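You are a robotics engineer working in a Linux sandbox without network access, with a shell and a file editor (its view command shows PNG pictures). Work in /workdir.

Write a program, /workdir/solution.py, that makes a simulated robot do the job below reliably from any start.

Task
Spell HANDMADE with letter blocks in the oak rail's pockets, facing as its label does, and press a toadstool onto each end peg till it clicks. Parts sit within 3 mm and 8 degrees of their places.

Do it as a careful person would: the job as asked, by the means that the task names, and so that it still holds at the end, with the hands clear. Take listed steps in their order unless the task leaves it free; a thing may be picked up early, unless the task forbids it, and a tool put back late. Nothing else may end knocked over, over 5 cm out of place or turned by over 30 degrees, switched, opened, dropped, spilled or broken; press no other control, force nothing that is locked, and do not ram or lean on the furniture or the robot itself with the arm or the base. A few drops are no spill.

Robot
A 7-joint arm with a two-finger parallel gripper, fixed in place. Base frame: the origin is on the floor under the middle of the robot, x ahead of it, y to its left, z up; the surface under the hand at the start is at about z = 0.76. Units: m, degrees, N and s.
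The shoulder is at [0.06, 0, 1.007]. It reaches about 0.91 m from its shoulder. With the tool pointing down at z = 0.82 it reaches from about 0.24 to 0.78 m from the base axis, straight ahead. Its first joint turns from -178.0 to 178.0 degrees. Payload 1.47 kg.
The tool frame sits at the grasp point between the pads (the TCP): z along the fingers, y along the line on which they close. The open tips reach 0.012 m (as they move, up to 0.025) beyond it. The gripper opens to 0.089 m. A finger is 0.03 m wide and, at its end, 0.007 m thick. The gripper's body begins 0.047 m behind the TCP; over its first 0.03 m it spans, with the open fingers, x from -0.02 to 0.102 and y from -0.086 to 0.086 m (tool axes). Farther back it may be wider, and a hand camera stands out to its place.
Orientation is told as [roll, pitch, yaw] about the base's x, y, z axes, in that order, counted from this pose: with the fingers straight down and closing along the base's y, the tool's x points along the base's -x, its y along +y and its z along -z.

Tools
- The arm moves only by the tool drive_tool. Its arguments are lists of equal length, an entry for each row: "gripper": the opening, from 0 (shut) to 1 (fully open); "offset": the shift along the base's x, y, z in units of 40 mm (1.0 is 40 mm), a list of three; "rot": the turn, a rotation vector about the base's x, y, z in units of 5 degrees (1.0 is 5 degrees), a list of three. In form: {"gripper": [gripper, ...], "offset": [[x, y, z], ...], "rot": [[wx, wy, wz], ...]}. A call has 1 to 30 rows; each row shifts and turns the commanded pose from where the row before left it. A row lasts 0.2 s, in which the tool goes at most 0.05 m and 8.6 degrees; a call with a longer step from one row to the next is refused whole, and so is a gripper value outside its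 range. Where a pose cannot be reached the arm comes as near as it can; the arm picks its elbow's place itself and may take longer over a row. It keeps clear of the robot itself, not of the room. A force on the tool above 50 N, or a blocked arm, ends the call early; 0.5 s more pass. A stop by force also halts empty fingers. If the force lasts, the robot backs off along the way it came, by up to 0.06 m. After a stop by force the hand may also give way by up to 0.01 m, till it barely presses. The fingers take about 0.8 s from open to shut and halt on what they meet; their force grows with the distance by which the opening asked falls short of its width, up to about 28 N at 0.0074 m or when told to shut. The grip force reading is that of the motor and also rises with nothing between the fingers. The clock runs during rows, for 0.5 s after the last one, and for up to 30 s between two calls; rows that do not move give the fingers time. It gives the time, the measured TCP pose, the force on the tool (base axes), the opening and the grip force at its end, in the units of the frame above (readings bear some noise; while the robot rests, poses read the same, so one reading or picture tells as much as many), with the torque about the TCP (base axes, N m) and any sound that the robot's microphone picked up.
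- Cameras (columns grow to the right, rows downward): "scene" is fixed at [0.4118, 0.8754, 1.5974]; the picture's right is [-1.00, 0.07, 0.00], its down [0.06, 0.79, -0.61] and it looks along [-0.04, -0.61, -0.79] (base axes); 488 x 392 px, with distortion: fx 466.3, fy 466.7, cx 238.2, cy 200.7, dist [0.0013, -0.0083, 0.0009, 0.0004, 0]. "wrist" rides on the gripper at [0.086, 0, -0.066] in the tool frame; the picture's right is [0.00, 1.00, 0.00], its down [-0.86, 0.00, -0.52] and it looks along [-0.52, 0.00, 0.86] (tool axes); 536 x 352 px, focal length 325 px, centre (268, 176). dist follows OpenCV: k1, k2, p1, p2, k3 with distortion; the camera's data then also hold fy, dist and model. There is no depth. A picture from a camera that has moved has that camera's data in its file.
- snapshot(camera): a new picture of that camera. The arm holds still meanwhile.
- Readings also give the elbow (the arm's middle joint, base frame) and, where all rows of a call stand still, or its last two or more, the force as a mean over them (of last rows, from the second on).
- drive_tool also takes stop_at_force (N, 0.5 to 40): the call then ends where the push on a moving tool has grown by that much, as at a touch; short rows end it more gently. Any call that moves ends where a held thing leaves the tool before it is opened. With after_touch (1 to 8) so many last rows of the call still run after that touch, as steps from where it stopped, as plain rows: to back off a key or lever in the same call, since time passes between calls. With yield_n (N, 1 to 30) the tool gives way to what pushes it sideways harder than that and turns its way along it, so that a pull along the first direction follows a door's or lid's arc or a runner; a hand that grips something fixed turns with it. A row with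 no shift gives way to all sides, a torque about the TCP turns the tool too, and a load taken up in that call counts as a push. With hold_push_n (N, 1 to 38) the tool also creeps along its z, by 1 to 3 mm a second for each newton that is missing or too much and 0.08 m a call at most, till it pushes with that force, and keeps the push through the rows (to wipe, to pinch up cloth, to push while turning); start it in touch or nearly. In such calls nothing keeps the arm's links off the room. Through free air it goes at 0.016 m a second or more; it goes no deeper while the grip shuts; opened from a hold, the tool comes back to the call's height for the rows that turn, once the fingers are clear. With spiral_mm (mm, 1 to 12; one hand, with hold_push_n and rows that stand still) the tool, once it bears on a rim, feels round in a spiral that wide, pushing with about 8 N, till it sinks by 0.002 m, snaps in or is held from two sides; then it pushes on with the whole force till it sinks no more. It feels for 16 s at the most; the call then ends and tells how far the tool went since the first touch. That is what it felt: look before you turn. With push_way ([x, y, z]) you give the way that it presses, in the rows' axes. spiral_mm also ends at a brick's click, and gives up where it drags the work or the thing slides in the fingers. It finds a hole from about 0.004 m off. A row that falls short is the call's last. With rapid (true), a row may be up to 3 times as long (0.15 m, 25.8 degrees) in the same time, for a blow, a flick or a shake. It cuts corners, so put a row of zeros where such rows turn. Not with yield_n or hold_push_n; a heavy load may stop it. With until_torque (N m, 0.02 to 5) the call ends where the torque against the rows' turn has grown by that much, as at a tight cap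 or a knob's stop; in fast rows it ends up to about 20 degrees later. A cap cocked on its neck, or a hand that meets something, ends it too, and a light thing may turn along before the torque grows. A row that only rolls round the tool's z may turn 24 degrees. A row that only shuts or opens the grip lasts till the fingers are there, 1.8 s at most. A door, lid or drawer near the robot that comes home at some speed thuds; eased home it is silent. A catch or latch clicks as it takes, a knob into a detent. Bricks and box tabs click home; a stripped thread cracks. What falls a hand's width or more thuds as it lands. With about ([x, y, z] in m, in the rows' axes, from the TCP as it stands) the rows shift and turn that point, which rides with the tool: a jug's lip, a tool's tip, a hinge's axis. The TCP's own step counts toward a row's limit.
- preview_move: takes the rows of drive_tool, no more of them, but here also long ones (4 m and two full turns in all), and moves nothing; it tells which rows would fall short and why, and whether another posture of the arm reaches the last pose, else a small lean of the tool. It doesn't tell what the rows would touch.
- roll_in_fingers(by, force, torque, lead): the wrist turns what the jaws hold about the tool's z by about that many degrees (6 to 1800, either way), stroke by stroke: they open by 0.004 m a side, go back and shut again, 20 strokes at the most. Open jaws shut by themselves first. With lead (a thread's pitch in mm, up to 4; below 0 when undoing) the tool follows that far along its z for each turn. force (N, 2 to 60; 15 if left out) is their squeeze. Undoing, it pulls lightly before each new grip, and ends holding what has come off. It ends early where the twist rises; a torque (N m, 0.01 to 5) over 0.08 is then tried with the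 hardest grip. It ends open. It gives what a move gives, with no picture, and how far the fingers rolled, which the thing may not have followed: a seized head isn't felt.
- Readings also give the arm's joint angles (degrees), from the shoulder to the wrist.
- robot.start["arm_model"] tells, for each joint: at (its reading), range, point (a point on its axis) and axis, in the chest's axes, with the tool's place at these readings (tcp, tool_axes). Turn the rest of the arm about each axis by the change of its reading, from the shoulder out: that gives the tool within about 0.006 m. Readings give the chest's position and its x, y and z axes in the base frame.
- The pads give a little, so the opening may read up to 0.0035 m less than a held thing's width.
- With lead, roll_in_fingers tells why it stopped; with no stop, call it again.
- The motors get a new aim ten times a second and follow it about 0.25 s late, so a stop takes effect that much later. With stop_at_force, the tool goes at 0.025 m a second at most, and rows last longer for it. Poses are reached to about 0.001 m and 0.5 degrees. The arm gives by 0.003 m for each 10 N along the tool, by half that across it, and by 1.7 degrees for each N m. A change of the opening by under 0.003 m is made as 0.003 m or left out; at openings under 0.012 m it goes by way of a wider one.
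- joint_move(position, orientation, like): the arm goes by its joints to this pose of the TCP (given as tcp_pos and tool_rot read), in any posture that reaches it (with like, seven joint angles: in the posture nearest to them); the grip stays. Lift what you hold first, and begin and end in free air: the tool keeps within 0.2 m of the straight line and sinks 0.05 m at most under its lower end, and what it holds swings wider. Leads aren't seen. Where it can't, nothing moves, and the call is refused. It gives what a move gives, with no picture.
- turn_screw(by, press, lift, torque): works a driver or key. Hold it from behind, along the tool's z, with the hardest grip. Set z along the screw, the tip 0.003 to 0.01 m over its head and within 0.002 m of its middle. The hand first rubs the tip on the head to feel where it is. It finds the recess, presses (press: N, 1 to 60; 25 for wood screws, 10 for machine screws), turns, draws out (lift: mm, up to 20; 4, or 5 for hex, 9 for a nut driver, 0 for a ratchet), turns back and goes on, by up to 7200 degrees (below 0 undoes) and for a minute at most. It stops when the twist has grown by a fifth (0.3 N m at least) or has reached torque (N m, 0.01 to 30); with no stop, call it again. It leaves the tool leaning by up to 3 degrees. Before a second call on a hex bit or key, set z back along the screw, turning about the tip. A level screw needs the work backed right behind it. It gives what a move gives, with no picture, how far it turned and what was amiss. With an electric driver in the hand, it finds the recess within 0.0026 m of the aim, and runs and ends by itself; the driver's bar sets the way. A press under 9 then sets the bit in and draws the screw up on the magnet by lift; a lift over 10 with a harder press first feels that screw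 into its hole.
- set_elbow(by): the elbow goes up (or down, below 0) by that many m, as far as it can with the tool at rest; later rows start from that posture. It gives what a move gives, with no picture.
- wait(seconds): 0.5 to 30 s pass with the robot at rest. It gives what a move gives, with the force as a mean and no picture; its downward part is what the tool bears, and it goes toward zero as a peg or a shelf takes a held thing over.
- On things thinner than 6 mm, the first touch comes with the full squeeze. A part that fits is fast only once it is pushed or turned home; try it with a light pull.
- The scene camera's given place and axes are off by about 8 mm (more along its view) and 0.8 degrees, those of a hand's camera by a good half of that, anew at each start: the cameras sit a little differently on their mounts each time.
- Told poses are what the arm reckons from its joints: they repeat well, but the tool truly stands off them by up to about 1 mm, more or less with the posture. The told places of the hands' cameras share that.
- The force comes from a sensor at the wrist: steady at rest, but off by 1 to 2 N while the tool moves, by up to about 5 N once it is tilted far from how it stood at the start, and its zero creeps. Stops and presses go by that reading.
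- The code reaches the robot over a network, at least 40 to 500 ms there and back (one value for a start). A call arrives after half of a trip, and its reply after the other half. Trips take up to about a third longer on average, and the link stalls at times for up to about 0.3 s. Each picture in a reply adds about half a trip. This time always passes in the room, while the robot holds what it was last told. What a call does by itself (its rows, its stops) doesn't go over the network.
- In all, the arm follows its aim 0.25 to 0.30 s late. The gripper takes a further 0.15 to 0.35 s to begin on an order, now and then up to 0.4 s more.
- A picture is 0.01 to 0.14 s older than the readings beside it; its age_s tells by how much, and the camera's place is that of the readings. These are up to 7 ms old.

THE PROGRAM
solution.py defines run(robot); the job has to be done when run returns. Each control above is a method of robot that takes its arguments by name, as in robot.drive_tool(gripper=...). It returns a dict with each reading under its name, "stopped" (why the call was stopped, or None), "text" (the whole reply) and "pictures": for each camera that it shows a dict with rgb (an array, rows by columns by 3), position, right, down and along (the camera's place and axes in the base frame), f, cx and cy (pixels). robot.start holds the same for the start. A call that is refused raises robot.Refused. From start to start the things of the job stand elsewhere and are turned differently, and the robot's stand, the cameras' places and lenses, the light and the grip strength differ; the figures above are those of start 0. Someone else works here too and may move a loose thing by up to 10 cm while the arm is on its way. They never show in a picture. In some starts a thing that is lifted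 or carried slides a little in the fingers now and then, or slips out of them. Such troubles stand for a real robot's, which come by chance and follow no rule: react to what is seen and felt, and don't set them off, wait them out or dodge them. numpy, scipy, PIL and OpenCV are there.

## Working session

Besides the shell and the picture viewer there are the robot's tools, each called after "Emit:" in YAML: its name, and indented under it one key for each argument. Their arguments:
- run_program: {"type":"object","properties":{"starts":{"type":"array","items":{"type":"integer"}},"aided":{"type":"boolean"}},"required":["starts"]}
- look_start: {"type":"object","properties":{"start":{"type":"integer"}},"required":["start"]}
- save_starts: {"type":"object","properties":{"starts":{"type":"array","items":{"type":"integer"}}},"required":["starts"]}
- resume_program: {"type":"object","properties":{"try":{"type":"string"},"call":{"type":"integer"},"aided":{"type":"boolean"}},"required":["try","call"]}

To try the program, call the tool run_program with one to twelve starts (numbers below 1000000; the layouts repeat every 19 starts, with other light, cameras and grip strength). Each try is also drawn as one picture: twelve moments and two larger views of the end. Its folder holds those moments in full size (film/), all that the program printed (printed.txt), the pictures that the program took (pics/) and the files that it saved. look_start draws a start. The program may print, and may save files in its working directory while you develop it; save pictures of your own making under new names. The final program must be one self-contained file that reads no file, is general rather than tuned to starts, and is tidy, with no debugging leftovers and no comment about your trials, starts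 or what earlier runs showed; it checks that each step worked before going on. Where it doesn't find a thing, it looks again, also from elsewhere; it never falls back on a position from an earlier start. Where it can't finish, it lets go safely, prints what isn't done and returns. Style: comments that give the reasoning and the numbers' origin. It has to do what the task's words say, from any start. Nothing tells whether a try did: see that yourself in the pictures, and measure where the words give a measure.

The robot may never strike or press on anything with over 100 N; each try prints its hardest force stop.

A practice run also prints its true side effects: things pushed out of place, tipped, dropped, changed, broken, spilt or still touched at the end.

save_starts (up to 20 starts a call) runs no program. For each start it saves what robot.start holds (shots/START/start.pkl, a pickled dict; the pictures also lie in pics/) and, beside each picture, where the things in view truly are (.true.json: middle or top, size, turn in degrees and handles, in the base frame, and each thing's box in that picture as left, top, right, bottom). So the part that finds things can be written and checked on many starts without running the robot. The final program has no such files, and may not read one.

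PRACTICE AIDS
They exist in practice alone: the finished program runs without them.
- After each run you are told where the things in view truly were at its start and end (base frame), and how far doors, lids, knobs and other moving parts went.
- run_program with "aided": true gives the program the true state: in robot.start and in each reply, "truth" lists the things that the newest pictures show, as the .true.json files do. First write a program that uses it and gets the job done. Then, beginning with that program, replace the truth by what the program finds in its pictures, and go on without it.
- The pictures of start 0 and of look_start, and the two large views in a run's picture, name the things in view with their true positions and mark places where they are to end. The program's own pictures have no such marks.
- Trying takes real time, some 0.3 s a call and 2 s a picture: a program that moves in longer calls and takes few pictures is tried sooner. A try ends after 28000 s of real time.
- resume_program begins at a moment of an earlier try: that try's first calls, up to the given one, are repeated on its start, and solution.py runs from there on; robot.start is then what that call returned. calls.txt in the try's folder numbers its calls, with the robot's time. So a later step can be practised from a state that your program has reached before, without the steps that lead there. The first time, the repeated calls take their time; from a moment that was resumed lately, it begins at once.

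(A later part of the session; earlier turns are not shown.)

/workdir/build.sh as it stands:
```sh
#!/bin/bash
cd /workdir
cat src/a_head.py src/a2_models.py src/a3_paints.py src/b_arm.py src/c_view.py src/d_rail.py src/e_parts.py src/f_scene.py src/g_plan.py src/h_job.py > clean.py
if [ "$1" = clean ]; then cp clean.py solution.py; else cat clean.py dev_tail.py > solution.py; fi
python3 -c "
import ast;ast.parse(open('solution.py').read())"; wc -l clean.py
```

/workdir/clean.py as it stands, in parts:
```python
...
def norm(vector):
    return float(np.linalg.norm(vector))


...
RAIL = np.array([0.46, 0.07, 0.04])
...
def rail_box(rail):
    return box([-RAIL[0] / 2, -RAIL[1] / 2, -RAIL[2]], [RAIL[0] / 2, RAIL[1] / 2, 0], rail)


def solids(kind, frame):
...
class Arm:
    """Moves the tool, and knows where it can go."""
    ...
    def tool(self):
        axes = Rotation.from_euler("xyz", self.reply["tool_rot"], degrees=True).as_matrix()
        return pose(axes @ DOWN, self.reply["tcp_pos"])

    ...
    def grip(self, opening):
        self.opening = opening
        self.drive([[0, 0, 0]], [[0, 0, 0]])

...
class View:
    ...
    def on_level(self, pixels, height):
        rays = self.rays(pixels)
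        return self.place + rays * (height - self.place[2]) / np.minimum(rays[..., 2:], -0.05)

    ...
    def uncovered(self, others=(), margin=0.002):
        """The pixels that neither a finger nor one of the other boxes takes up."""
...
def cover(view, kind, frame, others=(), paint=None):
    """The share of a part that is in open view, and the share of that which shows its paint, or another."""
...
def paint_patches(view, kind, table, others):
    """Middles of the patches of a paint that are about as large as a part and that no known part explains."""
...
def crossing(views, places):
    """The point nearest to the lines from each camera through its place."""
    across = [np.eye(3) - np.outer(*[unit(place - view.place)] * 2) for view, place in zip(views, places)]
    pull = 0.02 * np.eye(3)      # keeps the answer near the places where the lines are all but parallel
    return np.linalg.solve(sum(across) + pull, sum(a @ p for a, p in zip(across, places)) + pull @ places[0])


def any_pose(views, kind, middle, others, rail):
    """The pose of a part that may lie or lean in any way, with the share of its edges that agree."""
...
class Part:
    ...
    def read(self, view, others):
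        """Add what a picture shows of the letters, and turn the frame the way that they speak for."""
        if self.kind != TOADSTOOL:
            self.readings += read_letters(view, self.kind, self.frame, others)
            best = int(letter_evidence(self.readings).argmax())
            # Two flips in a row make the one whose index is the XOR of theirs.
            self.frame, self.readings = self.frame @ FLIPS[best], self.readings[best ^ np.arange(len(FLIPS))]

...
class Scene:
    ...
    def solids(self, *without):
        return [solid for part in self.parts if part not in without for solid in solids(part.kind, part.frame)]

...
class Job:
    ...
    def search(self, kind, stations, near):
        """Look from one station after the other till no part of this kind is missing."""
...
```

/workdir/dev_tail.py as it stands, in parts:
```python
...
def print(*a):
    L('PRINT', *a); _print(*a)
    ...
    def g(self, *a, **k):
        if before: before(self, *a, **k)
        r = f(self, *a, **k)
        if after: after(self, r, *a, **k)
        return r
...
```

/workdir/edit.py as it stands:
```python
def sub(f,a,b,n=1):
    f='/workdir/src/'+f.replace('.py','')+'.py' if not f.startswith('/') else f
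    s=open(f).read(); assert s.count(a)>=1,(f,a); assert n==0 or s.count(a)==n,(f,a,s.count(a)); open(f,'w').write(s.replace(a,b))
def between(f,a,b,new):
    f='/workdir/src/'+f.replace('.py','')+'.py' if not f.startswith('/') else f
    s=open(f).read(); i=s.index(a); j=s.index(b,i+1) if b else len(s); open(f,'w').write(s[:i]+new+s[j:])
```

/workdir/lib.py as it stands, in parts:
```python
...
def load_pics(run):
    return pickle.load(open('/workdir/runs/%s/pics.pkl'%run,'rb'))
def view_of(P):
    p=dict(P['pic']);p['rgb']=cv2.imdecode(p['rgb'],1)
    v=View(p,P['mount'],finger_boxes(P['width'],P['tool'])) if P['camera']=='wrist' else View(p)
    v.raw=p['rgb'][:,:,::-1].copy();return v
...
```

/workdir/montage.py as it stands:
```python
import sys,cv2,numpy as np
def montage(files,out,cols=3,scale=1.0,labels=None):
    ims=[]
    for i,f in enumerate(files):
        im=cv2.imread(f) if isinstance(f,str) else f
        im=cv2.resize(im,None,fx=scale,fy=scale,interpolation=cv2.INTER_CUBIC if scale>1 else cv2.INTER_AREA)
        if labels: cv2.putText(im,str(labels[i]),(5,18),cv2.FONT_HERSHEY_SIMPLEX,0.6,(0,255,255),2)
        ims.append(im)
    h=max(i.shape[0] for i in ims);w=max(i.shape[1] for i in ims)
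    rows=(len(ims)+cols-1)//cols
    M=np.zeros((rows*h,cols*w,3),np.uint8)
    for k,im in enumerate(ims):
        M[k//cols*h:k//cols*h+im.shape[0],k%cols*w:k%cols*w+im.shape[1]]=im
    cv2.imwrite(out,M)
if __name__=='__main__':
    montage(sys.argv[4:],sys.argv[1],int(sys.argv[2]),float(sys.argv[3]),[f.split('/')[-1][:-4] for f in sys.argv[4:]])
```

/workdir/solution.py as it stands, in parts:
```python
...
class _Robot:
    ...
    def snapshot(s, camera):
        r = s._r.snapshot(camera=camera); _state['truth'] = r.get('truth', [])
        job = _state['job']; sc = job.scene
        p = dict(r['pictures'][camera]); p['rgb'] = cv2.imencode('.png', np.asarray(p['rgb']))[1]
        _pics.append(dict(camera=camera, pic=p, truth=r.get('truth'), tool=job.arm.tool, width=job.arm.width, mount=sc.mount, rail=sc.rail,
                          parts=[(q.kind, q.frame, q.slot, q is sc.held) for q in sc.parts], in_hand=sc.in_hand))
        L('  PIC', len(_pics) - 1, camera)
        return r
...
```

```bash
cd /workdir && sed -n '463,468p;483,493p' runs/041_start6/log.txt | cut -c1-260; for s in 1 17 9 11; do echo == $s; grep -n "PICK\|PRINT\|DROP\|IDENT\|GONE" runs/041_start$s/log.txt | grep toad | cut -c1-170; done
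```

```text
 PICK toadstool [-199.7  -77.7  -16.9][-0.   0.  43.5] lean 0->0 w 0.038 0.054 tilt 0->0 goal [-203.     0.    23.5][  0.   0. -20.] 8 cpu 59
    go t=583.5 n=4  tcp [273.4 465.4 861.3] F [-0.3, -0.4, 0.1] w 0.0536 J [  -9    3 -147]  
  PIC 91 wrist
    railfit [ 1.2 -0.2 -0.8][ 0.   0.  -0.3] share 0.96 n 52 cross 0.00 n 0 worth 63
    GONE toadstool None [-199.7  -77.7  -16.9][-0.   0.  43.5]
PRINT toadstool: things aren't as they were last seen
 PICK toadstool [-254.2 -118.1  -21.4][  20.9 -178.8    0. ] lean 45->55 w 0.022 0.038 tilt 180->80 goal [-309.3   -6.6  -22.1][-37.8  70.5  -3.1] None cpu 64
    go t=606.2 n=8  tcp [235.4 423.2 860.5] F [-0.4, -0.4, 0.1] w 0.0377 J [-34  75  53]  
  PIC 95 wrist
    railfit [ 0.2  1.1 -0.6][0.  0.  0.1] share 0.82 n 34 cross 0.75 n 16 worth 16
    go t=611.0 n=16 {'stop_at_force': 3.5} tcp [211.6 463.  814.3] F [-0.3, -0.4, 0.2] w 0.0377 J [-33  90  46]  
    go t=612.1 n=1  tcp [211.8 463.3 815.3] F [-0.3, -0.7, 2.7] w 0.0223 J [-33  90  46]  stopped in row 1: the force on the tool passed its limit at 50 N (the readings are from after the stop); the c
  PIC 96 wrist
    held toadstool slid [-4.5 -0.4 -3.1] [ 0.2  0.3 -0.2] share 0.53 err [ 0.6 -0.4  1.1] yaw 150/53 tilt 180/166
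    go t=613.8 n=8  tcp [211.4 463.  855.9] F [-0.2, -0.1, 0.1] w 0.0 J [-33  82  54] held [-255.2 -118.1   24.6][-20.7 178.5   0.1] stopped in row 4: the held thing left the tool; the commanded pose is now the measured one
PRINT toadstool: it slipped out of the fingers
 PUT_BACK
== 1
95:    GONE toadstool None [296.1  13.2 -16.4][ 0.  -0.  46.9]
117:    IDENTIFIED toadstool None [280.7 -54.6 -20.7][  11.1 -179.7    0. ] err [-1.6  1.6  0.3] yaw 140/-57 tilt 180/180
122:    GONE toadstool None [280.7 -54.6 -20.7][  11.1 -179.7    0. ]
138:    IDENTIFIED toadstool None [281.2 -54.6 -20.4][  68.  -166.7    0. ] err [-1.3  1.2  0.6] yaw 177/-57 tilt 180/180
143:    GONE toadstool None [281.2 -54.6 -20.4][  68.  -166.7    0. ]
159:    IDENTIFIED toadstool None [280.9 -55.  -20.3][ -20.2 -178.9    0. ] err [-1.8  1.2  0.7] yaw 120/-57 tilt 180/180
164:    GONE toadstool None [280.9 -55.  -20.3][ -20.2 -178.9    0. ]
180:    IDENTIFIED toadstool None [281.1 -55.  -20.6][163.6 -75.   -0. ] err [-1.6  1.   0.4] yaw -96/-57 tilt 180/180
185:    GONE toadstool None [281.1 -55.  -20.6][163.6 -75.   -0. ]
201:    IDENTIFIED toadstool None [281.4 -55.3 -20.2][ -73.7 -164.2    0. ] err [-1.6  0.6  0.8] yaw 85/-57 tilt 180/180
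206:    GONE toadstool None [281.4 -55.3 -20.2][ -73.7 -164.2    0. ]
222:    IDENTIFIED toadstool None [281.1 -54.9 -20.7][178.3 -24.4   0. ] err [-1.6  1.   0.3] yaw -62/-57 tilt 180/180
551:    GONE toadstool None [280.5 -53.  -21.3][178.4 -24.   -0. ]
567:    IDENTIFIED toadstool None [280.6 -52.6 -21.3][173.9 -46.3   0. ] err [-1.4  0.7  0.3] yaw -77/-57 tilt 180/180
572:    GONE toadstool None [280.6 -52.6 -21.3][173.9 -46.3   0. ]
588:    IDENTIFIED toadstool None [281.  -52.3 -21.1][ -13.  -179.5    0. ] err [-0.9  0.6  0.6] yaw 125/-57 tilt 180/180
593:    GONE toadstool None [281.  -52.3 -21.1][ -13.  -179.5    0. ]
609:    IDENTIFIED toadstool None [280.9 -52.3 -20.7][178.9 -20.1  -0. ] err [-1.   0.7  1. ] yaw -60/-57 tilt 180/180
676: PICK toadstool [-275.5    6.7  -17. ][-0.   0.  47.2] lean 0->0 w 0.038 0.054 tilt 0->0 goal [-203.     0.    23.5][ 0.  0. 60.] 8 cpu 88
708: PICK toadstool [280.  -54.3 -20.8][178.9 -20.1  -0. ] lean 45->55 w 0.022 0.038 tilt 180->80 goal [372.7 -23.4 -22.3][ -3.1 -83.6 -53. ] None cpu 94
712:PRINT toadstool: things aren't as they were last seen
727:    IDENTIFIED toadstool None [280.  -53.5 -20.9][156.2  89.5  -0. ] err [-1.7  0.8  0.9] yaw 12/-57 tilt 180/180
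728: PICK toadstool [280.  -53.5 -20.9][156.2  89.5  -0. ] lean 45->55 w 0.022 0.038 tilt 180->80 goal [372.4 -23.2 -22.3][ 27.8 -85.8 -84.8] None cpu 101
732:PRINT toadstool: things aren't as they were last seen
746:    IDENTIFIED toadstool None [279.9 -53.3 -21.5][ -68.3 -166.6    0. ] err [-1.6  1.   0.3] yaw 88/-57 tilt 180/180
747: PICK toadstool [279.9 -53.3 -21.5][ -68.3 -166.6    0. ] lean 45->55 w 0.022 0.038 tilt 180->80 goal [372.3 -23.1 -22.3][ 27.8 -85.8 -84.8] None cpu 108
773: PICK toadstool [370.4 -18.7 -22.4][ 31.3 -92.4 -80.2] lean 40->47 w 0.038 0.054 tilt 87->0 goal [368.9 -20.8 -17.3][  0.   0. 180.] None cpu 111
799: PICK toadstool [365.2 -22.2 -17.3][ -0.   0. 180.] lean 0->0 w 0.038 0.054 tilt 0->0 goal [203.    0.   23.5][ 0.  0. 20.] 9 cpu 114
845:PRINT HANDMADE is spelt and both toadstools have clicked home.
== 17
708: PICK toadstool [-407.3  -83.5  -16.8][-0.   0.  41.1] lean 0->0 w 0.038 0.054 tilt 0->0 goal [-203.     0.    23.5][  0.   0. 140.] 8 cpu 82
712:    GONE toadstool None [-407.3  -83.5  -16.8][-0.   0.  41.1]
713:PRINT toadstool: things aren't as they were last seen
727:    IDENTIFIED toadstool None [-453.4  -80.3  -21.8][-163.8   74.6    0. ] err [ 0.6  0.5 -0.9] yaw -90/140 tilt 180/180
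728: PICK toadstool [-453.4  -80.3  -21.8][-163.8   74.6    0. ] lean 45->55 w 0.022 0.038 tilt 180->80 goal [-321.3 -139.4  -22. ][-35.9 -92.1 109.7] None cpu 88
738:DROP toadstool row 1 of 26
739:PRINT toadstool: it slipped out of the fingers
753:    IDENTIFIED toadstool None [-444.5  -80.4  -21.4][149.9 -99.7  -0. ] err [ 0.2  0.6 -0.5] yaw -108/154 tilt 180/180
754: PICK toadstool [-444.5  -80.4  -21.4][149.9 -99.7  -0. ] lean 45->55 w 0.022 0.038 tilt 180->80 goal [-318.3 -136.3  -22.1][ -2.4 -88.7  79.1] None cpu 94
764:DROP toadstool row 4 of 30
765:PRINT toadstool: it slipped out of the fingers
779:    IDENTIFIED toadstool None [-416.   -88.4  -21.6][-169.7   59.9    0. ] err [ 0.4  0.9 -0.8] yaw -80/-162 tilt 180/180
780: PICK toadstool [-416.   -88.4  -21.6][-169.7   59.9    0. ] lean 50->50 w 0.022 0.038 tilt 180->80 goal [-311.6 -129.1  -22. ][-37.  -91.1 108.6] None cpu 101
806: PICK toadstool [-309.3 -126.5  -21.8][-34.7 -84.5 112.4] lean 35->39 w 0.038 0.054 tilt 74->0 goal [-269.5 -116.7  -17. ][  0.   0. 180.] None cpu 104
832: PICK toadstool [-269.9 -118.9  -17.2][  0.   0. 180.] lean 0->0 w 0.038 0.054 tilt 0->0 goal [-203.     0.    23.5][  0.   0. -80.] 8 cpu 107
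866: PICK toadstool [330.  -92.3 -16.8][-0.   0.  41.6] lean 0->0 w 0.038 0.054 tilt 0->0 goal [203.    0.   23.5][  0.   0. 180.] 9 cpu 110
913:PRINT HANDMADE is spelt and both toadstools have clicked home.
== 9
335: PICK toadstool [-277.5    6.7  -16.4][ 0.   0.  44.9] lean 0->0 w 0.038 0.054 tilt 0->0 goal [-203.     0.    23.5][  -0.   -0. -120.] 8 cpu 40
346:DROP toadstool row 14 of 27
347:PRINT toadstool: it slipped out of the fingers
361:    IDENTIFIED toadstool None [-312.7   -1.1  -20.1][-108.3 -143.8    0. ] err [ 1.6 -0.9  1. ] yaw 61/0 tilt 180/180
362: PICK toadstool [-312.7   -1.1  -20.1][-108.3 -143.8    0. ] lean 65->35 w 0.022 0.038 tilt 180->80 goal [-313.4   -0.4  -21.4][  90.3   46.4 -115.5] None cpu 45
388: PICK toadstool [-317.6   -4.6  -21.8][  87.9   47.3 -115.2] lean 30->49 w 0.038 0.054 tilt 79->0 goal [-204.5 -117.8  -16.5][  0.   0. 180.] None cpu 48
413:PRINT toadstool: it doesn't stand as it should
420: PICK toadstool [-199.4 -123.1  -16.5][ 0.   0.  44.9] lean 0->0 w 0.038 0.054 tilt 0->0 goal [-203.     0.    23.5][  0.   0. 100.] 8 cpu 52
452: PICK toadstool [330.1 -77.3 -17.4][ 0.   0.  44.8] lean 0->0 w 0.038 0.054 tilt 0->0 goal [203.    0.   23.5][  0.   0. 100.] 9 cpu 54
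498:PRINT HANDMADE is spelt and both toadstools have clicked home.
== 11
202:    GONE toadstool None [ 69.9 -82.9 -16.3][ 0.   0.  44.9]
220:    GONE toadstool None [ 135.1 -145.7  -17.3][-0.   0.  44.9]
232:    GONE toadstool None [ 138.1 -147.1  -17.3][-0.   0.  44.9]
247:    IDENTIFIED toadstool None [ 145.8 -146.3  -23.3][ 65.6 -40.9 -76.7] err [ 1.8 -0.4 -0.8] yaw -126/85 tilt 71/72
595: PICK toadstool [-329.7   47.6  -17.4][-0.  -0.  45.1] lean 10->10 w 0.038 0.054 tilt 0->0 goal [-203.     0.    23.5][  0.   0. 120.] 8 cpu 73
629: PICK toadstool [ 146.6 -143.8  -23.1][ 65.  -42.2 -77.6] lean 30->41 w 0.038 0.054 tilt 71->0 goal [ 148.2 -137.4  -17.1][0. 0. 0.] None cpu 77
655:PRINT toadstool: it doesn't stand as it should
670:    IDENTIFIED toadstool None [ 142.  -177.1  -17.7][134.3   9.5  -7.8] err [ 2.4  0.1 -0.4] yaw -40/71 tilt 134/136
671: PICK toadstool [ 142.  -177.1  -17.7][134.3   9.5  -7.8] lean 15->39 w 0.022 0.038 tilt 134->80 goal [ 136.  -134.4  -22.1][59.8 58.8 53.8] None cpu 82
697: PICK toadstool [ 141.7 -136.1  -21.5][70.5 69.  49. ] lean 40->55 w 0.038 0.054 tilt 95->0 goal [ 141.8 -135.8  -17.1][  0.   0. -90.] None cpu 85
723: PICK toadstool [ 141.4 -135.2  -16.8][  0.   0. -90.] lean 0->0 w 0.038 0.054 tilt 0->0 goal [203.    0.   23.5][0. 0. 0.] 9 cpu 88
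770:PRINT HANDMADE is spelt and both toadstools have clicked home.
```

```bash
cd /workdir && python3 - <<'E'
import glob,re
for f in sorted(glob.glob('runs/0[34][0-9]_start*/log.txt')):
    if f<'runs/039': continue
    L=open(f).read().split('\n')
    for i,l in enumerate(L):
        if l.startswith(' PICK toadstool') and 'tilt 180' in l:
            seg=[]
            for m in L[i+1:i+16]:
                if m.startswith((' PICK','FILL',' SET_DOWN')): break
                seg.append(m)
            h=[k for k,m in enumerate(seg) if m.startswith('    held')]
            if not h: continue
            k=h[0]; g=[m for m in seg[:k] if ' go ' in m]; nxt=[m for m in seg[k:] if ' go ' in m]
            F=re.search(r'F (\[.*?\]) w (\S+)',g[-1]); z=re.search(r'tcp \[(.*?)\]',g[-2]).group(1).split()[2]
            print(f[5:16],re.search(r'lean \S+',l).group(0),'z',z,F.group(1),F.group(2),'STOP' if 'stopped' in g[-1] else '',seg[k][19:].replace('yaw','').strip()[:110],'LEFT' if nxt and 'left the tool' in nxt[0] else '')
E
```

```text
039_start10 lean 45->55 z 814.8 [-0.1, -0.1, 0.5] 0.0216  slid [-4.3  1.5 -3. ] [ 0.1  0.1 -0.1] share 0.69 err [-1.2 -0.3  0. ]  95/142 tilt 180/177 
039_start13 lean 40->60 z 816.3 [0.6, 0.1, 0.5] 0.0226  slid [-3.4 -0.4 -3. ] [-0. -0.  0.] share 0.51 err [-1.2 -0.4 -0.3]  87/-126 tilt 180/179 
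039_start13 lean 45->55 z 815.5 [-0.1, -0.1, 0.9] 0.0218  slid [-5.6  0.6 -3. ] [ 0.1  0.3 -0.1] share 0.27 err [-0.8  3.7 -0.2]  -47/17 tilt 180/177 
039_start4/ lean 40->60 z 815.2 [-0.7, 0.0, 3.1] 0.0219  slid [-2.8  0.4 -3.3] [-0.  -0.1  0. ] share 0.62 err [ 0.9 -1.3  0.6]  147/-136 tilt 180/179 
039_start4/ lean 40->60 z 816.2 [-0.1, -0.2, -0.1] 0.0216  slid [-4.  -0.9 -3.2] [ 0.1  0.2 -0.1] share 0.51 err [1.1 2.2 0.3]  -90/7 tilt 180/179 
039_start4/ lean 45->55 z 815.1 [-0.4, -0.4, 0.1] 0.0216 STOP slid [-3.8  0.5 -3.3] [ 0.1  0.4 -0.1] share 0.62 err [-0.4  0.7  1.3]  130/-113 tilt 180/176 
039_start8/ lean 45->55 z 814.9 [1.3, -0.3, 2.5] 0.022  slid [-3.7  0.5 -2.5] [ 0.  -0.1 -0. ] share 0.65 err [-0.1  2.1  0.8]  116/-66 tilt 180/179 
039_start9/ lean 65->35 z 809.2 [3.0, 3.8, 3.0] 0.0218  slid [ 3.9  0.5 -1.7] [-0.1  0.1 -0.1] share 0.76 err [ 1.8 -0.2 -0. ]  74/142 tilt 180/179 
039_start9/ lean 45->55 z 815. [-1.7, 1.0, 2.8] 0.0229  slid [-3.6  0.2 -3.2] [ 0.1  0.1 -0.1] share 0.38 err [ 3.3 -2.4  0.8]  34/88 tilt 180/180 
039_start9/ lean 40->60 z 816. [-1.0, 0.8, 1.7] 0.0218  slid [-5.   1.  -3.1] [ 0.1  0.  -0.1] share 0.38 err [ 0.7 -3.5  0. ]  150/2 tilt 180/177 
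039_start9/ lean 45->55 z 815.4 [1.1, 3.1, 1.9] 0.0226  slid [-5.   0.4 -2.9] [-0.   0.2  0. ] share 0.63 err [ 2.5 -1.   0.8]  29/100 tilt 180/174 
040_start12 lean 45->55 z 814.8 [-0.2, 0.9, -0.8] 0.0216  slid [-5.6  2.  -3.2] [-0.1  0.2  0.1] share 0.35 err [-1.3 -2.5  0.1]  -133/73 tilt 180/180 
040_start12 lean 45->55 z 815. [0.9, 0.0, 0.0] 0.0223  slid [-3.6 -0.1 -2.2] [ 0.1 -0.  -0.1] share 0.65 err [ 0.4 -0.8 -0.2]  30/166 tilt 180/179 
040_start13 lean 45->55 z 815.6 [0.0, 0.2, 0.5] 0.0226  slid [-5.3 -0.3 -3.3] [ 0.3  0.2 -0.3] share 0.35 err [-0.3  3.4  0.3]  150/53 tilt 180/176 
040_start13 lean 45->55 z 815.5 [0.1, 0.3, 0.9] 0.0226  slid [-5.1  0.8 -2.9] [-0.1  0.2  0.1] share 0.36 err [-1.3  1.8  2. ]  25/-18 tilt 180/179 
040_start2/ lean 45->55 z 814.3 [0.9, 0.8, 3.2] 0.022  slid [-3.4 -1.1 -3.3] [-0.   0.1  0. ] share 0.60 err [0.9 0.3 0.7]  27/77 tilt 180/180 
040_start4/ lean 45->55 z 814.5 [-0.4, 0.2, 1.7] 0.0224  slid [-3.8  0.1 -3.1] [ 0.   0.2 -0. ] share 0.60 err [ 0.9 -0.2  1.2]  -78/130 tilt 180/178 LEFT
040_start5/ lean 65->35 z 810.1 [0.7, 0.8, 0.5] 0.0216  slid [ 3.7  0.9 -1.6] [0.  0.  0.1] share 0.74 err [ 0.8  1.  -0.8]  80/165 tilt 180/179 
040_start5/ lean 45->55 z 814.6 [-0.4, 0.7, 1.0] 0.0223  slid [-3.4 -0.5 -3. ] [-0.1  0.3  0.1] share 0.52 err [0.8 1.2 1. ]  102/-85 tilt 180/179 
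040_start9/ lean 40->60 z 815.1 [1.8, 2.9, 3.5] 0.0218  slid [-4.  -0.4 -2.8] [ 0.1  0.2 -0.1] share 0.40 err [0.1 0.2 1.4]  -15/-28 tilt 180/180 
041_start1/ lean 45->55 z 815.2 [-0.3, 0.0, 0.2] 0.0216  slid [-4.8 -0.6 -2.6] [ 0.   0.1 -0. ] share 0.44 err [-3.3 -0.5  0.8]  88/-55 tilt 180/179 
041_start17 lean 45->55 z 812.9 [2.0, 1.2, 1.5] 0.022  slid [-4.8 -0.6 -3.1] [-0.1  0.1  0.1] share 0.45 err [ 1.9 -0.   0.5]  -90/142 tilt 180/175 
041_start17 lean 45->55 z 813.9 [0.7, 1.0, 0.9] 0.022  slid [-3.3 -1.4 -3.2] [ 0.2  0.3 -0.2] share 0.66 err [ 1.2 -0.8  0.1]  -108/155 tilt 180/177 
041_start17 lean 50->50 z 813.7 [1.4, 0.5, 0.4] 0.0224  slid [-3.9 -1.2 -2.9] [ 0.   0.1 -0. ] share 0.57 err [ 1.7  0.5 -0.1]  -80/-162 tilt 180/178 
041_start6/ lean 45->55 z 814.3 [-0.3, -0.7, 2.7] 0.0223 STOP slid [-4.5 -0.4 -3.1] [ 0.2  0.3 -0.2] share 0.53 err [ 0.6 -0.4  1.1]  150/53 tilt 180/166 LEFT
041_start9/ lean 65->35 z 810.8 [2.3, 2.5, 1.1] 0.0229  slid [ 3.4  0.4 -1.3] [0.2 0.2 0.5] share 0.71 err [ 2.4 -1.2 -0.4]  61/2 tilt 179/175 
```

```bash
cd /workdir && awk '$0 ~ /60[0-9]\.|61[0-5]\./' runs/041_start6/calls.txt | cut -c1-200 | head -20; head -3 runs/041_start6/calls.txt | cut -c1-200; cat exp4.py | head -50
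```

```text
282 602.7 s preview_move
283 602.9 s preview_move
284 603.7 s preview_move
285 603.9 s preview_move
286 606.2 s drive_tool
287 606.5 s snapshot
288 611.0 s drive_tool
289 612.1 s drive_tool
290 612.4 s snapshot
291 613.8 s drive_tool
1 3.4 s joint_move
2 3.6 s snapshot
3 8.0 s drive_tool

def run(robot):
    arm = Arm(robot)
    def truth():
        r = robot.snapshot(camera="wrist")
        c = [t for t in r["truth"] if "toad" in t["name"] and t["centre"][1] > 0.45]
        return (np.array(c[0]["centre"]), c[0]["tilt"]) if c else (None, None)
    def trial(name, lean, z, off, width, soft=False):
        c, tilt = truth()
        if c is None or tilt < 172: return print(name, 'skipped', c, tilt)
        c = c + [0, 0.0012, 0]; c[2] = 0.7796
        closing = rot_z(7) @ [0, 1, 0]
        along = turn(closing * -lean) @ -UP
        pad = c - UP * z
        tool = pose(np.column_stack([np.cross(closing, along), closing, along]), pad - PAD * along) @ pose(place=[off[0], 0, off[1]])
        tool = shifted(tool, UP * max(0, 0.764 - lowest(tool, width)))
        arm.go(backed(tool, HOVER), opening=width + 0.016)
        s = arm.go(backed(tool, HOVER - 0.01), tool, step=0.005, stop_at_force=3.5)
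        before = truth()
        if soft: arm.grip(width - 0.002); mid = truth(); print('   soft', mid, arm.width, arm.reply['stopped'])
        arm.grip(0); g = arm.reply
        after = truth()
        print(name, 'lean', lean, 'lowest over rim %.1f' % ((lowest(tool, width) - 0.7786) * 1000), 'touch', bool(s), 'w', g['gripper_width'], 'F', g['wrist_force'], (g['stopped'] or '')[:70], 'before', before, 'after', after)
        arm.grip(width + 0.016); arm.go(backed(tool, HOVER), step=0.01); robot.wait(seconds=2)
    for args in TRIALS: trial(*args)
TRIALS = [('stem', 45, -0.0225, (0, -0.007), 0.022), ('stem', 35, -0.0225, (0, -0.007), 0.022), ('stem', 45, -0.027, (0, -0.005), 0.022), ('stem', 55, -0.027, (0, 0), 0.022),
  ('stem', 20, -0.0225, (0, -0.004), 0.022), ('cap soft', 35, 0.003, (0, 0), 0.038, True), ('cap', 10, 0.003, (0, 0), 0.038), ('cap', 35, 0.003, (0, 0), 0.038)]
```

```bash
cd /workdir && ./build.sh && cp clean.py solution.py && cat >> solution.py <<'E'

def run(robot):
    arm = Arm(robot)
    def truth():
        r = robot.snapshot(camera="wrist")
        c = [t for t in r["truth"] if "toad" in t["name"] and t["centre"][1] > 0.45]
        return (np.round(np.array(c[0]["centre"]) * 1000, 1), c[0]["tilt"]) if c else (None, None)
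    print(truth(), arm.tool[:3, 3], arm.width)
    for cycle in ([0.031, 0.026, 0.0225, 0.019, 0.0155, 0, 0.038], [0.019, 0, 0.038], [0, 0.038], [0.019, 0, 0.038], [0, 0.038]):
        for w in cycle:
            arm.grip(w); g = arm.reply
            print(w, 'w', g['gripper_width'], 'gf', g['gripper_force'], 'F', g['wrist_force'], (g['stopped'] or '')[:60], truth())
        robot.wait(seconds=2); print('   waited', truth())
E
```

```text
2063 clean.py
```

Emit:
resume_program:
  try: "041_start6"
  call: 288
  aided: true

```text
start 6: the program ran to its end; ended at 656 s after 45 calls; force stops 0; side effects: none; picture: runs/042_start6/film.png
truly, at the start (base frame, m): oak sign rail middle [0.472, 0.383, 0.785], turned -43.0 degrees; red letter block middle [0.679, 0.067, 0.785], turned 140.0 degrees; blue letter block middle [0.4, 0.317, 0.785], turned 11.0 degrees; green letter block middle [0.338, 0.41, 0.785], turned 154.0 degrees; orange letter block middle [0.502, 0.184, 0.785], turned -175.0 degrees; purple letter block middle [0.224, 0.401, 0.785], turned -123.0 degrees; blue letter block middle [0.263, 0.36, 0.785], turned 9.0 degrees; orange letter block middle [0.199, 0.471, 0.785], turned -133.0 degrees; pink letter block middle [0.619, 0.341, 0.785], turned -19.0 degrees; wooden toadstool middle [0.274, 0.464, 0.783], turned 108.0 degrees; wooden toadstool middle [0.452, 0.257, 0.783], turned -42.0 degrees; teal letter block middle [0.332, 0.297, 0.785], turned -65.0 degrees; bag of carded green buttons middle [0.465, 0.585, 0.765], turned -31.0 degrees; black letter block middle [0.184, 0.523, 0.785], turned -39.0 degrees; cream gift card middle [0.562, 0.477, 0.76], turned -31.0 degrees
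truly, at the end (base frame, m): oak sign rail middle [0.472, 0.383, 0.785], turned -43.0 degrees; red letter block middle [0.361, 0.489, 0.813], turned -43.0 degrees; blue letter block middle [0.392, 0.459, 0.813], turned -43.0 degrees; green letter block middle [0.425, 0.428, 0.813], turned -43.0 degrees; orange letter block middle [0.456, 0.398, 0.813], turned -43.0 degrees; purple letter block middle [0.488, 0.367, 0.813], turned -44.0 degrees; blue letter block middle [0.519, 0.337, 0.813], turned -43.0 degrees; orange letter block middle [0.552, 0.307, 0.813], turned -42.0 degrees; pink letter block middle [0.584, 0.276, 0.813], turned -43.0 degrees; wooden toadstool middle [0.206, 0.473, 0.783], turned 47.0 degrees; wooden toadstool middle [0.452, 0.257, 0.783], turned -42.0 degrees; black letter block middle [0.184, 0.523, 0.785], turned -39.0 degrees; bag of carded blue buttons middle [0.375, 0.693, 0.765], turned -50.0 degrees; bag of carded green buttons middle [0.465, 0.585, 0.765], turned -31.0 degrees; cream gift card middle [0.562, 0.477, 0.76], turned -31.0 degrees; bag of carded red buttons middle [0.35, 0.81, 0.765], turned -41.0 degrees
(array([206., 472., 779.]), 180) [0.2116 0.4628 0.8145] 0.0377
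0.031 w 0.0304 gf 0.1 F [-0.2, -0.3, 0.1]  (array([206., 472., 779.]), 180)
0.026 w 0.0255 gf 0.1 F [-0.3, -0.3, 0.0]  (array([206., 472., 779.]), 180)
0.0225 w 0.0223 gf 0.0 F [-0.2, -0.4, 0.0]  (array([207., 472., 783.]), 178)
0.019 w 0.0223 gf 7.9 F [-0.2, -0.3, 0.0]  (array([207., 472., 783.]), 177)
0.0155 w 0.022 gf 21.0 F [-0.1, -0.2, 0.3]  (array([207., 472., 783.]), 177)
0 w 0.022 gf 27.5 F [-0.3, -0.5, 2.7]  (array([207., 472., 783.]), 178)
0.038 w 0.038 gf 0.0 F [-0.1, -0.4, 0.0]  (array([208., 472., 779.]), 180)
   waited (array([208., 472., 779.]), 180)
0.019 w 0.022 gf 8.0 F [-0.2, -0.3, 0.2]  (array([206., 474., 784.]), 174)
0 w 0.022 gf 26.6 F [-0.2, -0.3, 0.1]  (array([206., 474., 784.]), 174)
0.038 w 0.0377 gf 0.0 F [-0.1, -0.4, 0.2]  (array([207., 473., 779.]), 180)
   waited (array([207., 473., 779.]), 180)
0 w 0.0215 gf 28.1 F [-0.3, -0.2, 0.2]  (array([206., 472., 784.]), 179)
0.038 w 0.0377 gf 0.1 F [-0.2, -0.2, 0.2]  (array([206., 473., 783.]), 180)
   waited (array([206., 473., 783.]), 180)
0.019 w 0.0215 gf 7.0 F [0.0, -0.2, 0.2]  (array([206., 473., 783.]), 180)
0 w 0.0215 gf 26.3 F [-0.2, -0.1, 0.2]  (array([206., 473., 783.]), 180)
0.038 w 0.0377 gf 0.1 F [-0.2, -0.2, 0.2]  (array([206., 473., 783.]), 180)
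   waited (array([206., 473., 783.]), 180)
0 w 0.0215 gf 27.9 F [-0.3, -0.2, 0.3]  (array([206., 473., 783.]), 180)
0.038 w 0.0377 gf 0.1 F [-0.2, -0.2, 0.0]  (array([206., 473., 783.]), 180)
   waited (array([206., 473., 783.]), 180)
```

```bash
cd /workdir && python3 - <<'E'
from edit import sub
sub('h_job', '''            self.arm.grip(0)
            if abs(''', '''            # The pads first just meet the part and let it settle: an upturned toadstool jumps at a touch.
            self.arm.grip(plan.width - 0.001)
            self.arm.grip(0)
            if abs(''')
E
./build.sh
grep -n "PICK\|PRINT\|DROP\|IDENT\|GONE\|PIC " runs/041_start17/log.txt | cut -c1-170 | awk '/DROP/{f=1} f' | head -75 | grep -v "PIC " ; for s in 6 15 17; do grep -n -B3 "IDENTIFIED" runs/041_start$s/log.txt | grep -E "PIC |IDENT" | cut -c1-60 | tr '\n' ' ' | cut -c1-1500; echo; done
```

```text
2065 clean.py
64:DROP H row 28 of 30
65:PRINT H: it slipped out of the fingers
79:    IDENTIFIED H None [-209.4  -72.   -13.9][179.6  12.5  -0. ] err [ 0.1  1.  -0.5] yaw -34/147 tilt 180/180
89:PRINT H: no grasp was found
108: PICK A [-216.5  -96.5  -14.3][  -0.1    0.  -174. ] lean 0->0 w 0.022 0.038 tilt 0->0 goal [-110.    0.   13.][0. 0. 0.] 1 cpu 24
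116:PRINT A: the fingers didn't close on it as they should
119: PICK A [-216.8  -96.7  -14.8][  -0.2    0.1 -174.5] lean 10->10 w 0.022 0.038 tilt 0->0 goal [-110.    0.   13.][0. 0. 0.] 1 cpu 25
127:PRINT A: the fingers didn't close on it as they should
130: PICK A [-217.1  -96.7  -14.5][  -0.2    0.1 -174.5] lean 10->10 w 0.022 0.038 tilt 0->0 goal [-110.    0.   13.][0. 0. 0.] 1 cpu 26
138:PRINT A: the fingers didn't close on it as they should
141: PICK A [-217.   -96.7  -14.7][  -0.2    0.1 -174.3] lean 0->0 w 0.034 0.05 tilt 0->0 goal [-110.    0.   13.][0. 0. 0.] 1 cpu 27
149:PRINT A: the fingers didn't close on it as they should
152: PICK A [-215.8  -96.4  -15.3][  -0.2    0.1 -173.9] lean 10->10 w 0.034 0.05 tilt 0->0 goal [-110.    0.   13.][0. 0. 0.] 1 cpu 28
197:PRINT A: it didn't go into its pocket
204:DROP A row 5 of 13
236:    IDENTIFIED A None [-16.1 155.4 -28.3][80.9 46.8 46.8] err [ 0.1  1.5 -1.5] yaw 19/19 tilt 90/90
237: PICK A [  20.  -117.9  -14.5][-0.   0.  34.1] lean 0->0 w 0.022 0.038 tilt 0->0 goal [-110.   -0.   13.][0. 0. 0.] 1 cpu 35
266: PICK N [-279.6  -19.8  -14.9][ -0.1   0.  -39.4] lean 0->0 w 0.022 0.038 tilt 0->0 goal [-66.   0.  13.][0. 0. 0.] 2 cpu 37
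295: PICK D [-157.1  -74.8  -15.6][ -0.    0.3 107.6] lean 0->0 w 0.022 0.038 tilt 0->0 goal [-22.   0.  13.][0. 0. 0.] 3 cpu 39
324: PICK M [  7.8  80.7 -14.8][-0.1  0.1 -0.5] lean 0->0 w 0.022 0.038 tilt 0->0 goal [22.  0. 13.][0. 0. 0.] 4 cpu 40
353: PICK A [-18.  154.6 -29.4][80.8 47.  46.9] lean 0->0 w 0.034 0.05 tilt 90->90 goal [  70.6 -110.7  -29.6][ 69.1 -69.6 -69.6] None cpu 44
138-  PIC 28 wrist 140:    IDENTIFIED N None [ -50.5 -124.7  -28.1][-73.  -63.2 171-  PIC 36 wrist 173:    IDENTIFIED N None [ -52.  -124.3  -29. ][-71.5 -65.7 480-  PIC 94 wrist 482:    IDENTIFIED toadstool None [-254.2 -118.1  -21.4][  2 504-  PIC 99 wrist 506:    IDENTIFIED toadstool None [-271.4 -115.3  -18.9][ 43 568-  PIC 110 wrist 570:    IDENTIFIED toadstool None [-272.1 -115.6  -18.5][ 21 594-  PIC 116 wrist 596:    IDENTIFIED toadstool None [-272.  -115.5  -18.6][ 75 621-  PIC 122 wrist 623:    IDENTIFIED toadstool None [-272.  -115.8  -17.9][ 20 

231-  PIC 58 wrist 233:    IDENTIFIED N None [ -17.8 -103.8  -28.1][-90.    1.2 310-  PIC 73 wrist 312:    IDENTIFIED N None [-45.4  62.7 -29. ][-80.2  48.5 -4 325-  PIC 76 wrist 327:    IDENTIFIED N None [-45.4  62.6 -28.8][-80.2  48.6 -4 576-  PIC 135 wrist 578:    IDENTIFIED N None [-46.4  64.  -29.2][-80.3  48.2 -4 672-  PIC 166 wrist 674:    IDENTIFIED N None [-46.5  64.  -29.2][-80.3  48.2 -4 758-  PIC 194 wrist 760:    IDENTIFIED N None [-46.4  64.1 -29.2][-80.4  48.  -4 981-  PIC 239 wrist 983:    IDENTIFIED N None [-46.   63.7 -28.7][-80.3  48.2 -4 1076-  PIC 270 wrist 1078:    IDENTIFIED N None [-45.9  63.8 -28.9][-80.4  48.1 - 

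77-  PIC 17 wrist 79:    IDENTIFIED H None [-209.4  -72.   -13.9][179.6  12.5  234-  PIC 48 wrist 236:    IDENTIFIED A None [-16.1 155.4 -28.3][80.9 46.8 46.8 581-  PIC 114 wrist 583:    IDENTIFIED H None [-138.1   31.    24.7][-164.5  -72 725-  PIC 143 wrist 727:    IDENTIFIED toadstool None [-453.4  -80.3  -21.8][-16 751-  PIC 148 wrist 753:    IDENTIFIED toadstool None [-444.5  -80.4  -21.4][149 777-  PIC 153 wrist 779:    IDENTIFIED toadstool None [-416.   -88.4  -21.6][-16 
```

```bash
cd /workdir && cat > t50.py <<'E'
from lib import *
from montage import montage
ims=[];labels=[]
for run,n in [('041_start6',109),('041_start6',110),('041_start15',72),('041_start15',73),('041_start15',21),('041_start15',22),('041_start15',24),('041_start17',16),('041_start17',17)]:
    P=load_pics(run)[n]; v=view_of(P); ims.append(v.raw);labels.append(run[4:]+' '+str(n))
montage(ims,'v/a.png',3,1.0,labels)
E
python3 t50.py; sed -n 86,112p runs/041_start15/log.txt | cut -c1-150
```

```text
PRINT H: it slipped out of the fingers
 PUT_BACK
FILL 0 H cpu 17
 SEARCH
    go t=99.1 n=24  tcp [285.3 626.8 999.1] F [-0.2, 0.5, -0.5] w 0.0887 J [ 23  -1 -67]  
  PIC 19 wrist
 EXAMINE
    go t=102.3 n=9  tcp [322.4 629.8 889.9] F [-0.2, 0.0, 0.0] w 0.0887 J [  26  -20 -114]  
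  PIC 20 wrist
    railfit [-0.7  1.  -0. ][0.  0.  0.4] share 0.89 n 196 cross 0.92 n 38 worth 133
    go t=109.7 n=30  tcp [350.2 616.8 889.7] F [0.1, -0.1, -0.2] w 0.0887 J [-19  14 101]  
    go t=110.9 n=3  tcp [351.4 616.5 889.2] F [-0.1, 0.2, 0.0] w 0.0887 J [-22  16 115]  
  PIC 21 wrist
    railfit [ 0.2 -0.1 -0. ][ 0.  0. -0.] share 0.85 n 166 cross 0.95 n 37 worth 91
 EXAMINE
    go t=119.4 n=30  tcp [452.8 738.3 905.9] F [0.0, 0.1, 0.0] w 0.0887 J [ 18 -37 -91]  
    go t=121.2 n=6  tcp [470.7 757.5 906.7] F [0.0, -0.1, -0.4] w 0.0887 J [  22  -46 -126]  
  PIC 22 wrist
    railfit [0. 0. 0.][0. 0. 0.] share 0.00 n 0 cross 0.00 n 0 worth 0
    go t=129.2 n=30  tcp [492.8 745.5 908. ] F [0.0, 0.0, -0.3] w 0.0887 J [-8 22 68]  
    go t=131.9 n=10  tcp [498.5 742.1 906.7] F [0.0, 0.4, -0.3] w 0.0887 J [-16  40 128]  
  PIC 23 wrist
    railfit [0. 0. 0.][0. 0. 0.] share 0.00 n 0 cross 0.00 n 0 worth 0
    go t=136.0 n=10  tcp [328.6 582.7 995.8] F [0.0, 0.0, 0.3] w 0.0887 J [-32   7 108]  
  PIC 24 wrist
    go t=143.6 n=30  tcp [ 268.   556.5 1052.4] F [0.1, 0.2, -0.1] w 0.0887 J [   7    0 -124]  
    go t=145.3 n=5  tcp [ 260.1  552.3 1060. ] F [-0.1, 0.1, -0.1] w 0.0887 J [  13   -1 -154]  
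```

View /workdir/v/a.png

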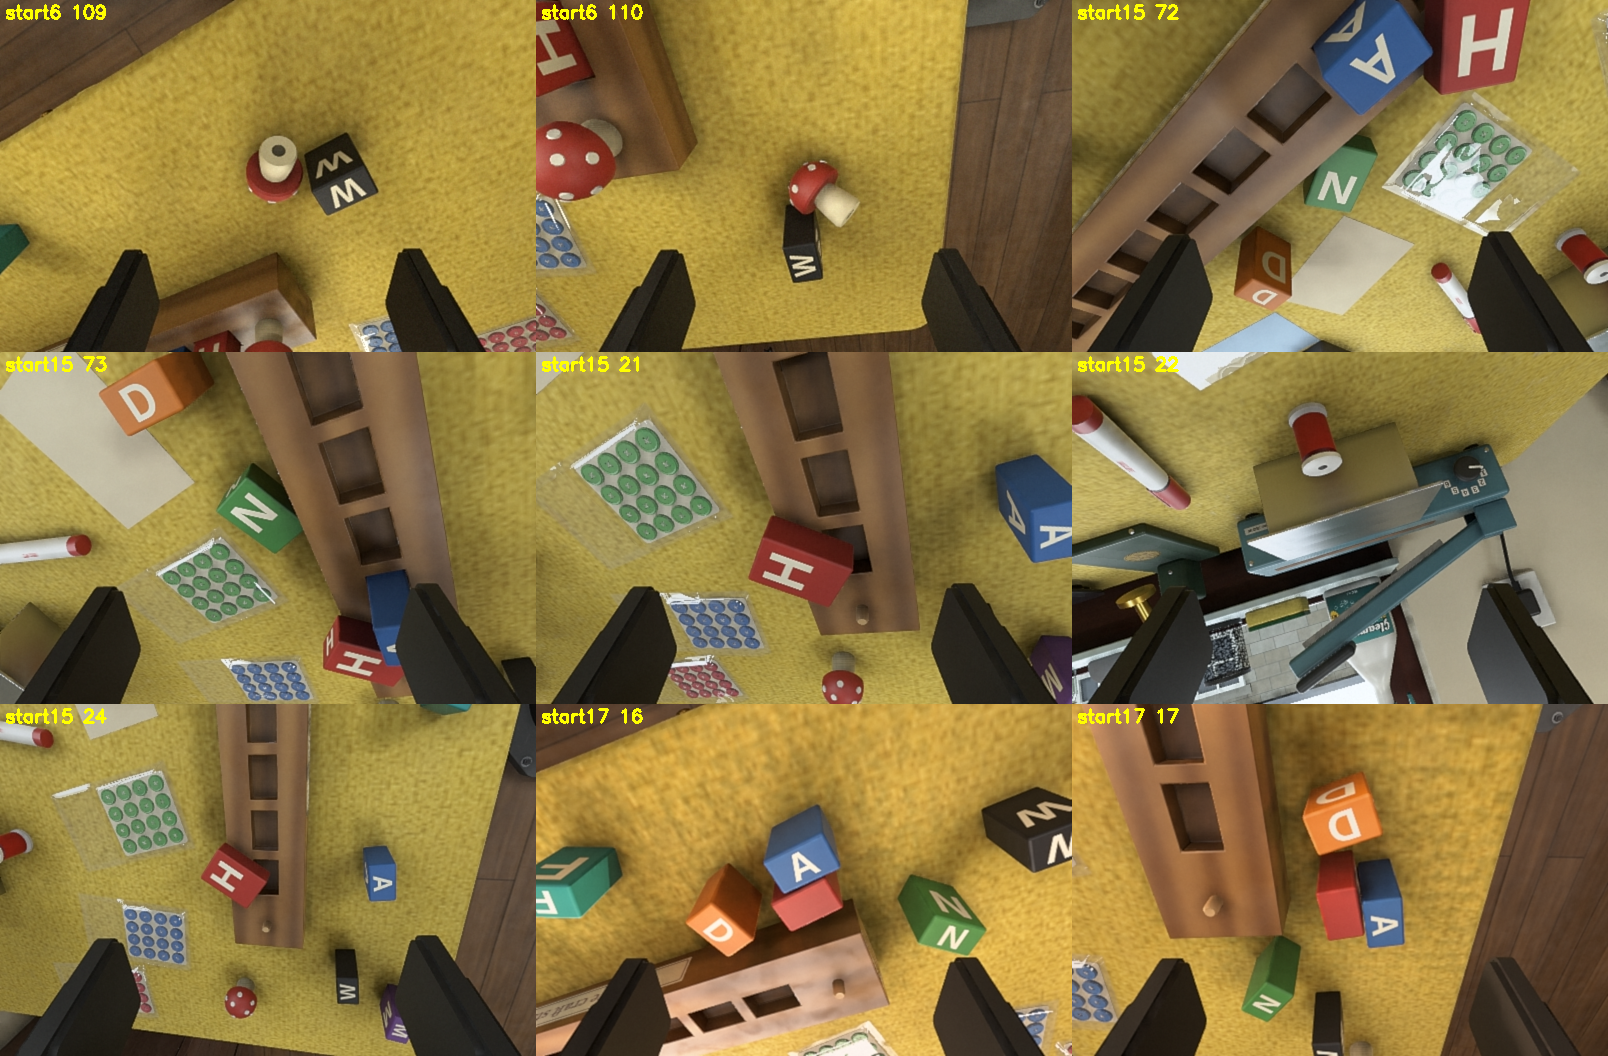

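```bash
cd /workdir && cat > t51.py <<'E'
from lib import *
np.set_printoptions(precision=3)
P=load_pics('041_start15')
for first,pair in ((19,(20,21)),):
    views=[view_of(P[n]) for n in pair]; Q=P[pair[1]]
    rail=Q['rail']; table=rail[2,3]-RAIL[2]
    others=[s for k,f,_,_ in Q['parts'] for s in solids(k,f)]
    places=list(paint_patches(view_of(P[first]),'H',table,others)); print('places',places)
    pat=[list(paint_patches(v,'H',table,others)) for v in views]
    print('patches',pat)
    t=[t for t in Q['truth'] if 'red letter' in t['name']][0]; print(t)
    for view in views:
        paint = cv2.morphologyEx(view.paint('H'), cv2.MORPH_CLOSE, np.ones((5, 5))) * view.uncovered(others)
        mask = cv2.morphologyEx((paint > 0.6).astype(np.uint8), cv2.MORPH_OPEN, np.ones((5, 5)))
        _, _, stats, middles = cv2.connectedComponentsWithStats(mask)
        for pixels, middle in zip(stats[1:, cv2.CC_STAT_AREA], middles[1:]):
            place = view.on_level(middle, table + 0.02); depth = (place - view.place) @ view.frame[:3, 2]
            print('   ',pixels,middle,pixels * (depth / view.focal) ** 2)
    ps=[min(p,key=lambda q:norm(q-t['centre']),default=None) for p in pat]
    seen=[(v,p) for v,p in zip(views,ps) if p is not None]
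    if seen:
        mid=crossing(*zip(*seen)); print('mid',mid)
        frame,share=any_pose(views,'H',mid,others,rail)
        print(frame,share,[cover(v,'H',frame,others+[rail_box(rail)]) for v in views])
    from montage import montage
    montage([np.dstack([(v.paint('H')*255).astype(np.uint8)]*3) for v in views]+[v.raw for v in views],'v/a.png',2,1.0,[0,1,2,3])
E
python3 t51.py
```

```text
places [array([0.35 , 0.652, 0.78 ]), array([0.533, 0.834, 0.78 ])]
patches [[array([0.339, 0.659, 0.78 ])], [array([0.33 , 0.678, 0.78 ])]]
{'name': 'red letter block', 'centre': [0.344, 0.655, 0.811], 'size': [0.034, 0.022, 0.05], 'yaw': -80.0, 'tilt': 90, 'foot_top_z': [0.8, 0.822]}
    1928 [284.399 157.138] 0.0007520223823040119
    160 [284.887 331.131] 0.00016054287605019767
    5449 [269.248 207.874] 0.002618403723113129
mid [0.334 0.659 0.794]
[[-0.268 -0.54  -0.798  0.34 ]
 [ 0.951 -0.013 -0.31   0.657]
 [ 0.157 -0.842  0.517  0.803]
 [ 0.     0.     0.     1.   ]] 0.4351851851851852 [(np.float64(1.0), np.float64(0.5583792126115819)), (np.float64(0.8820085856255999), np.float64(0.8627872544229762))]
```

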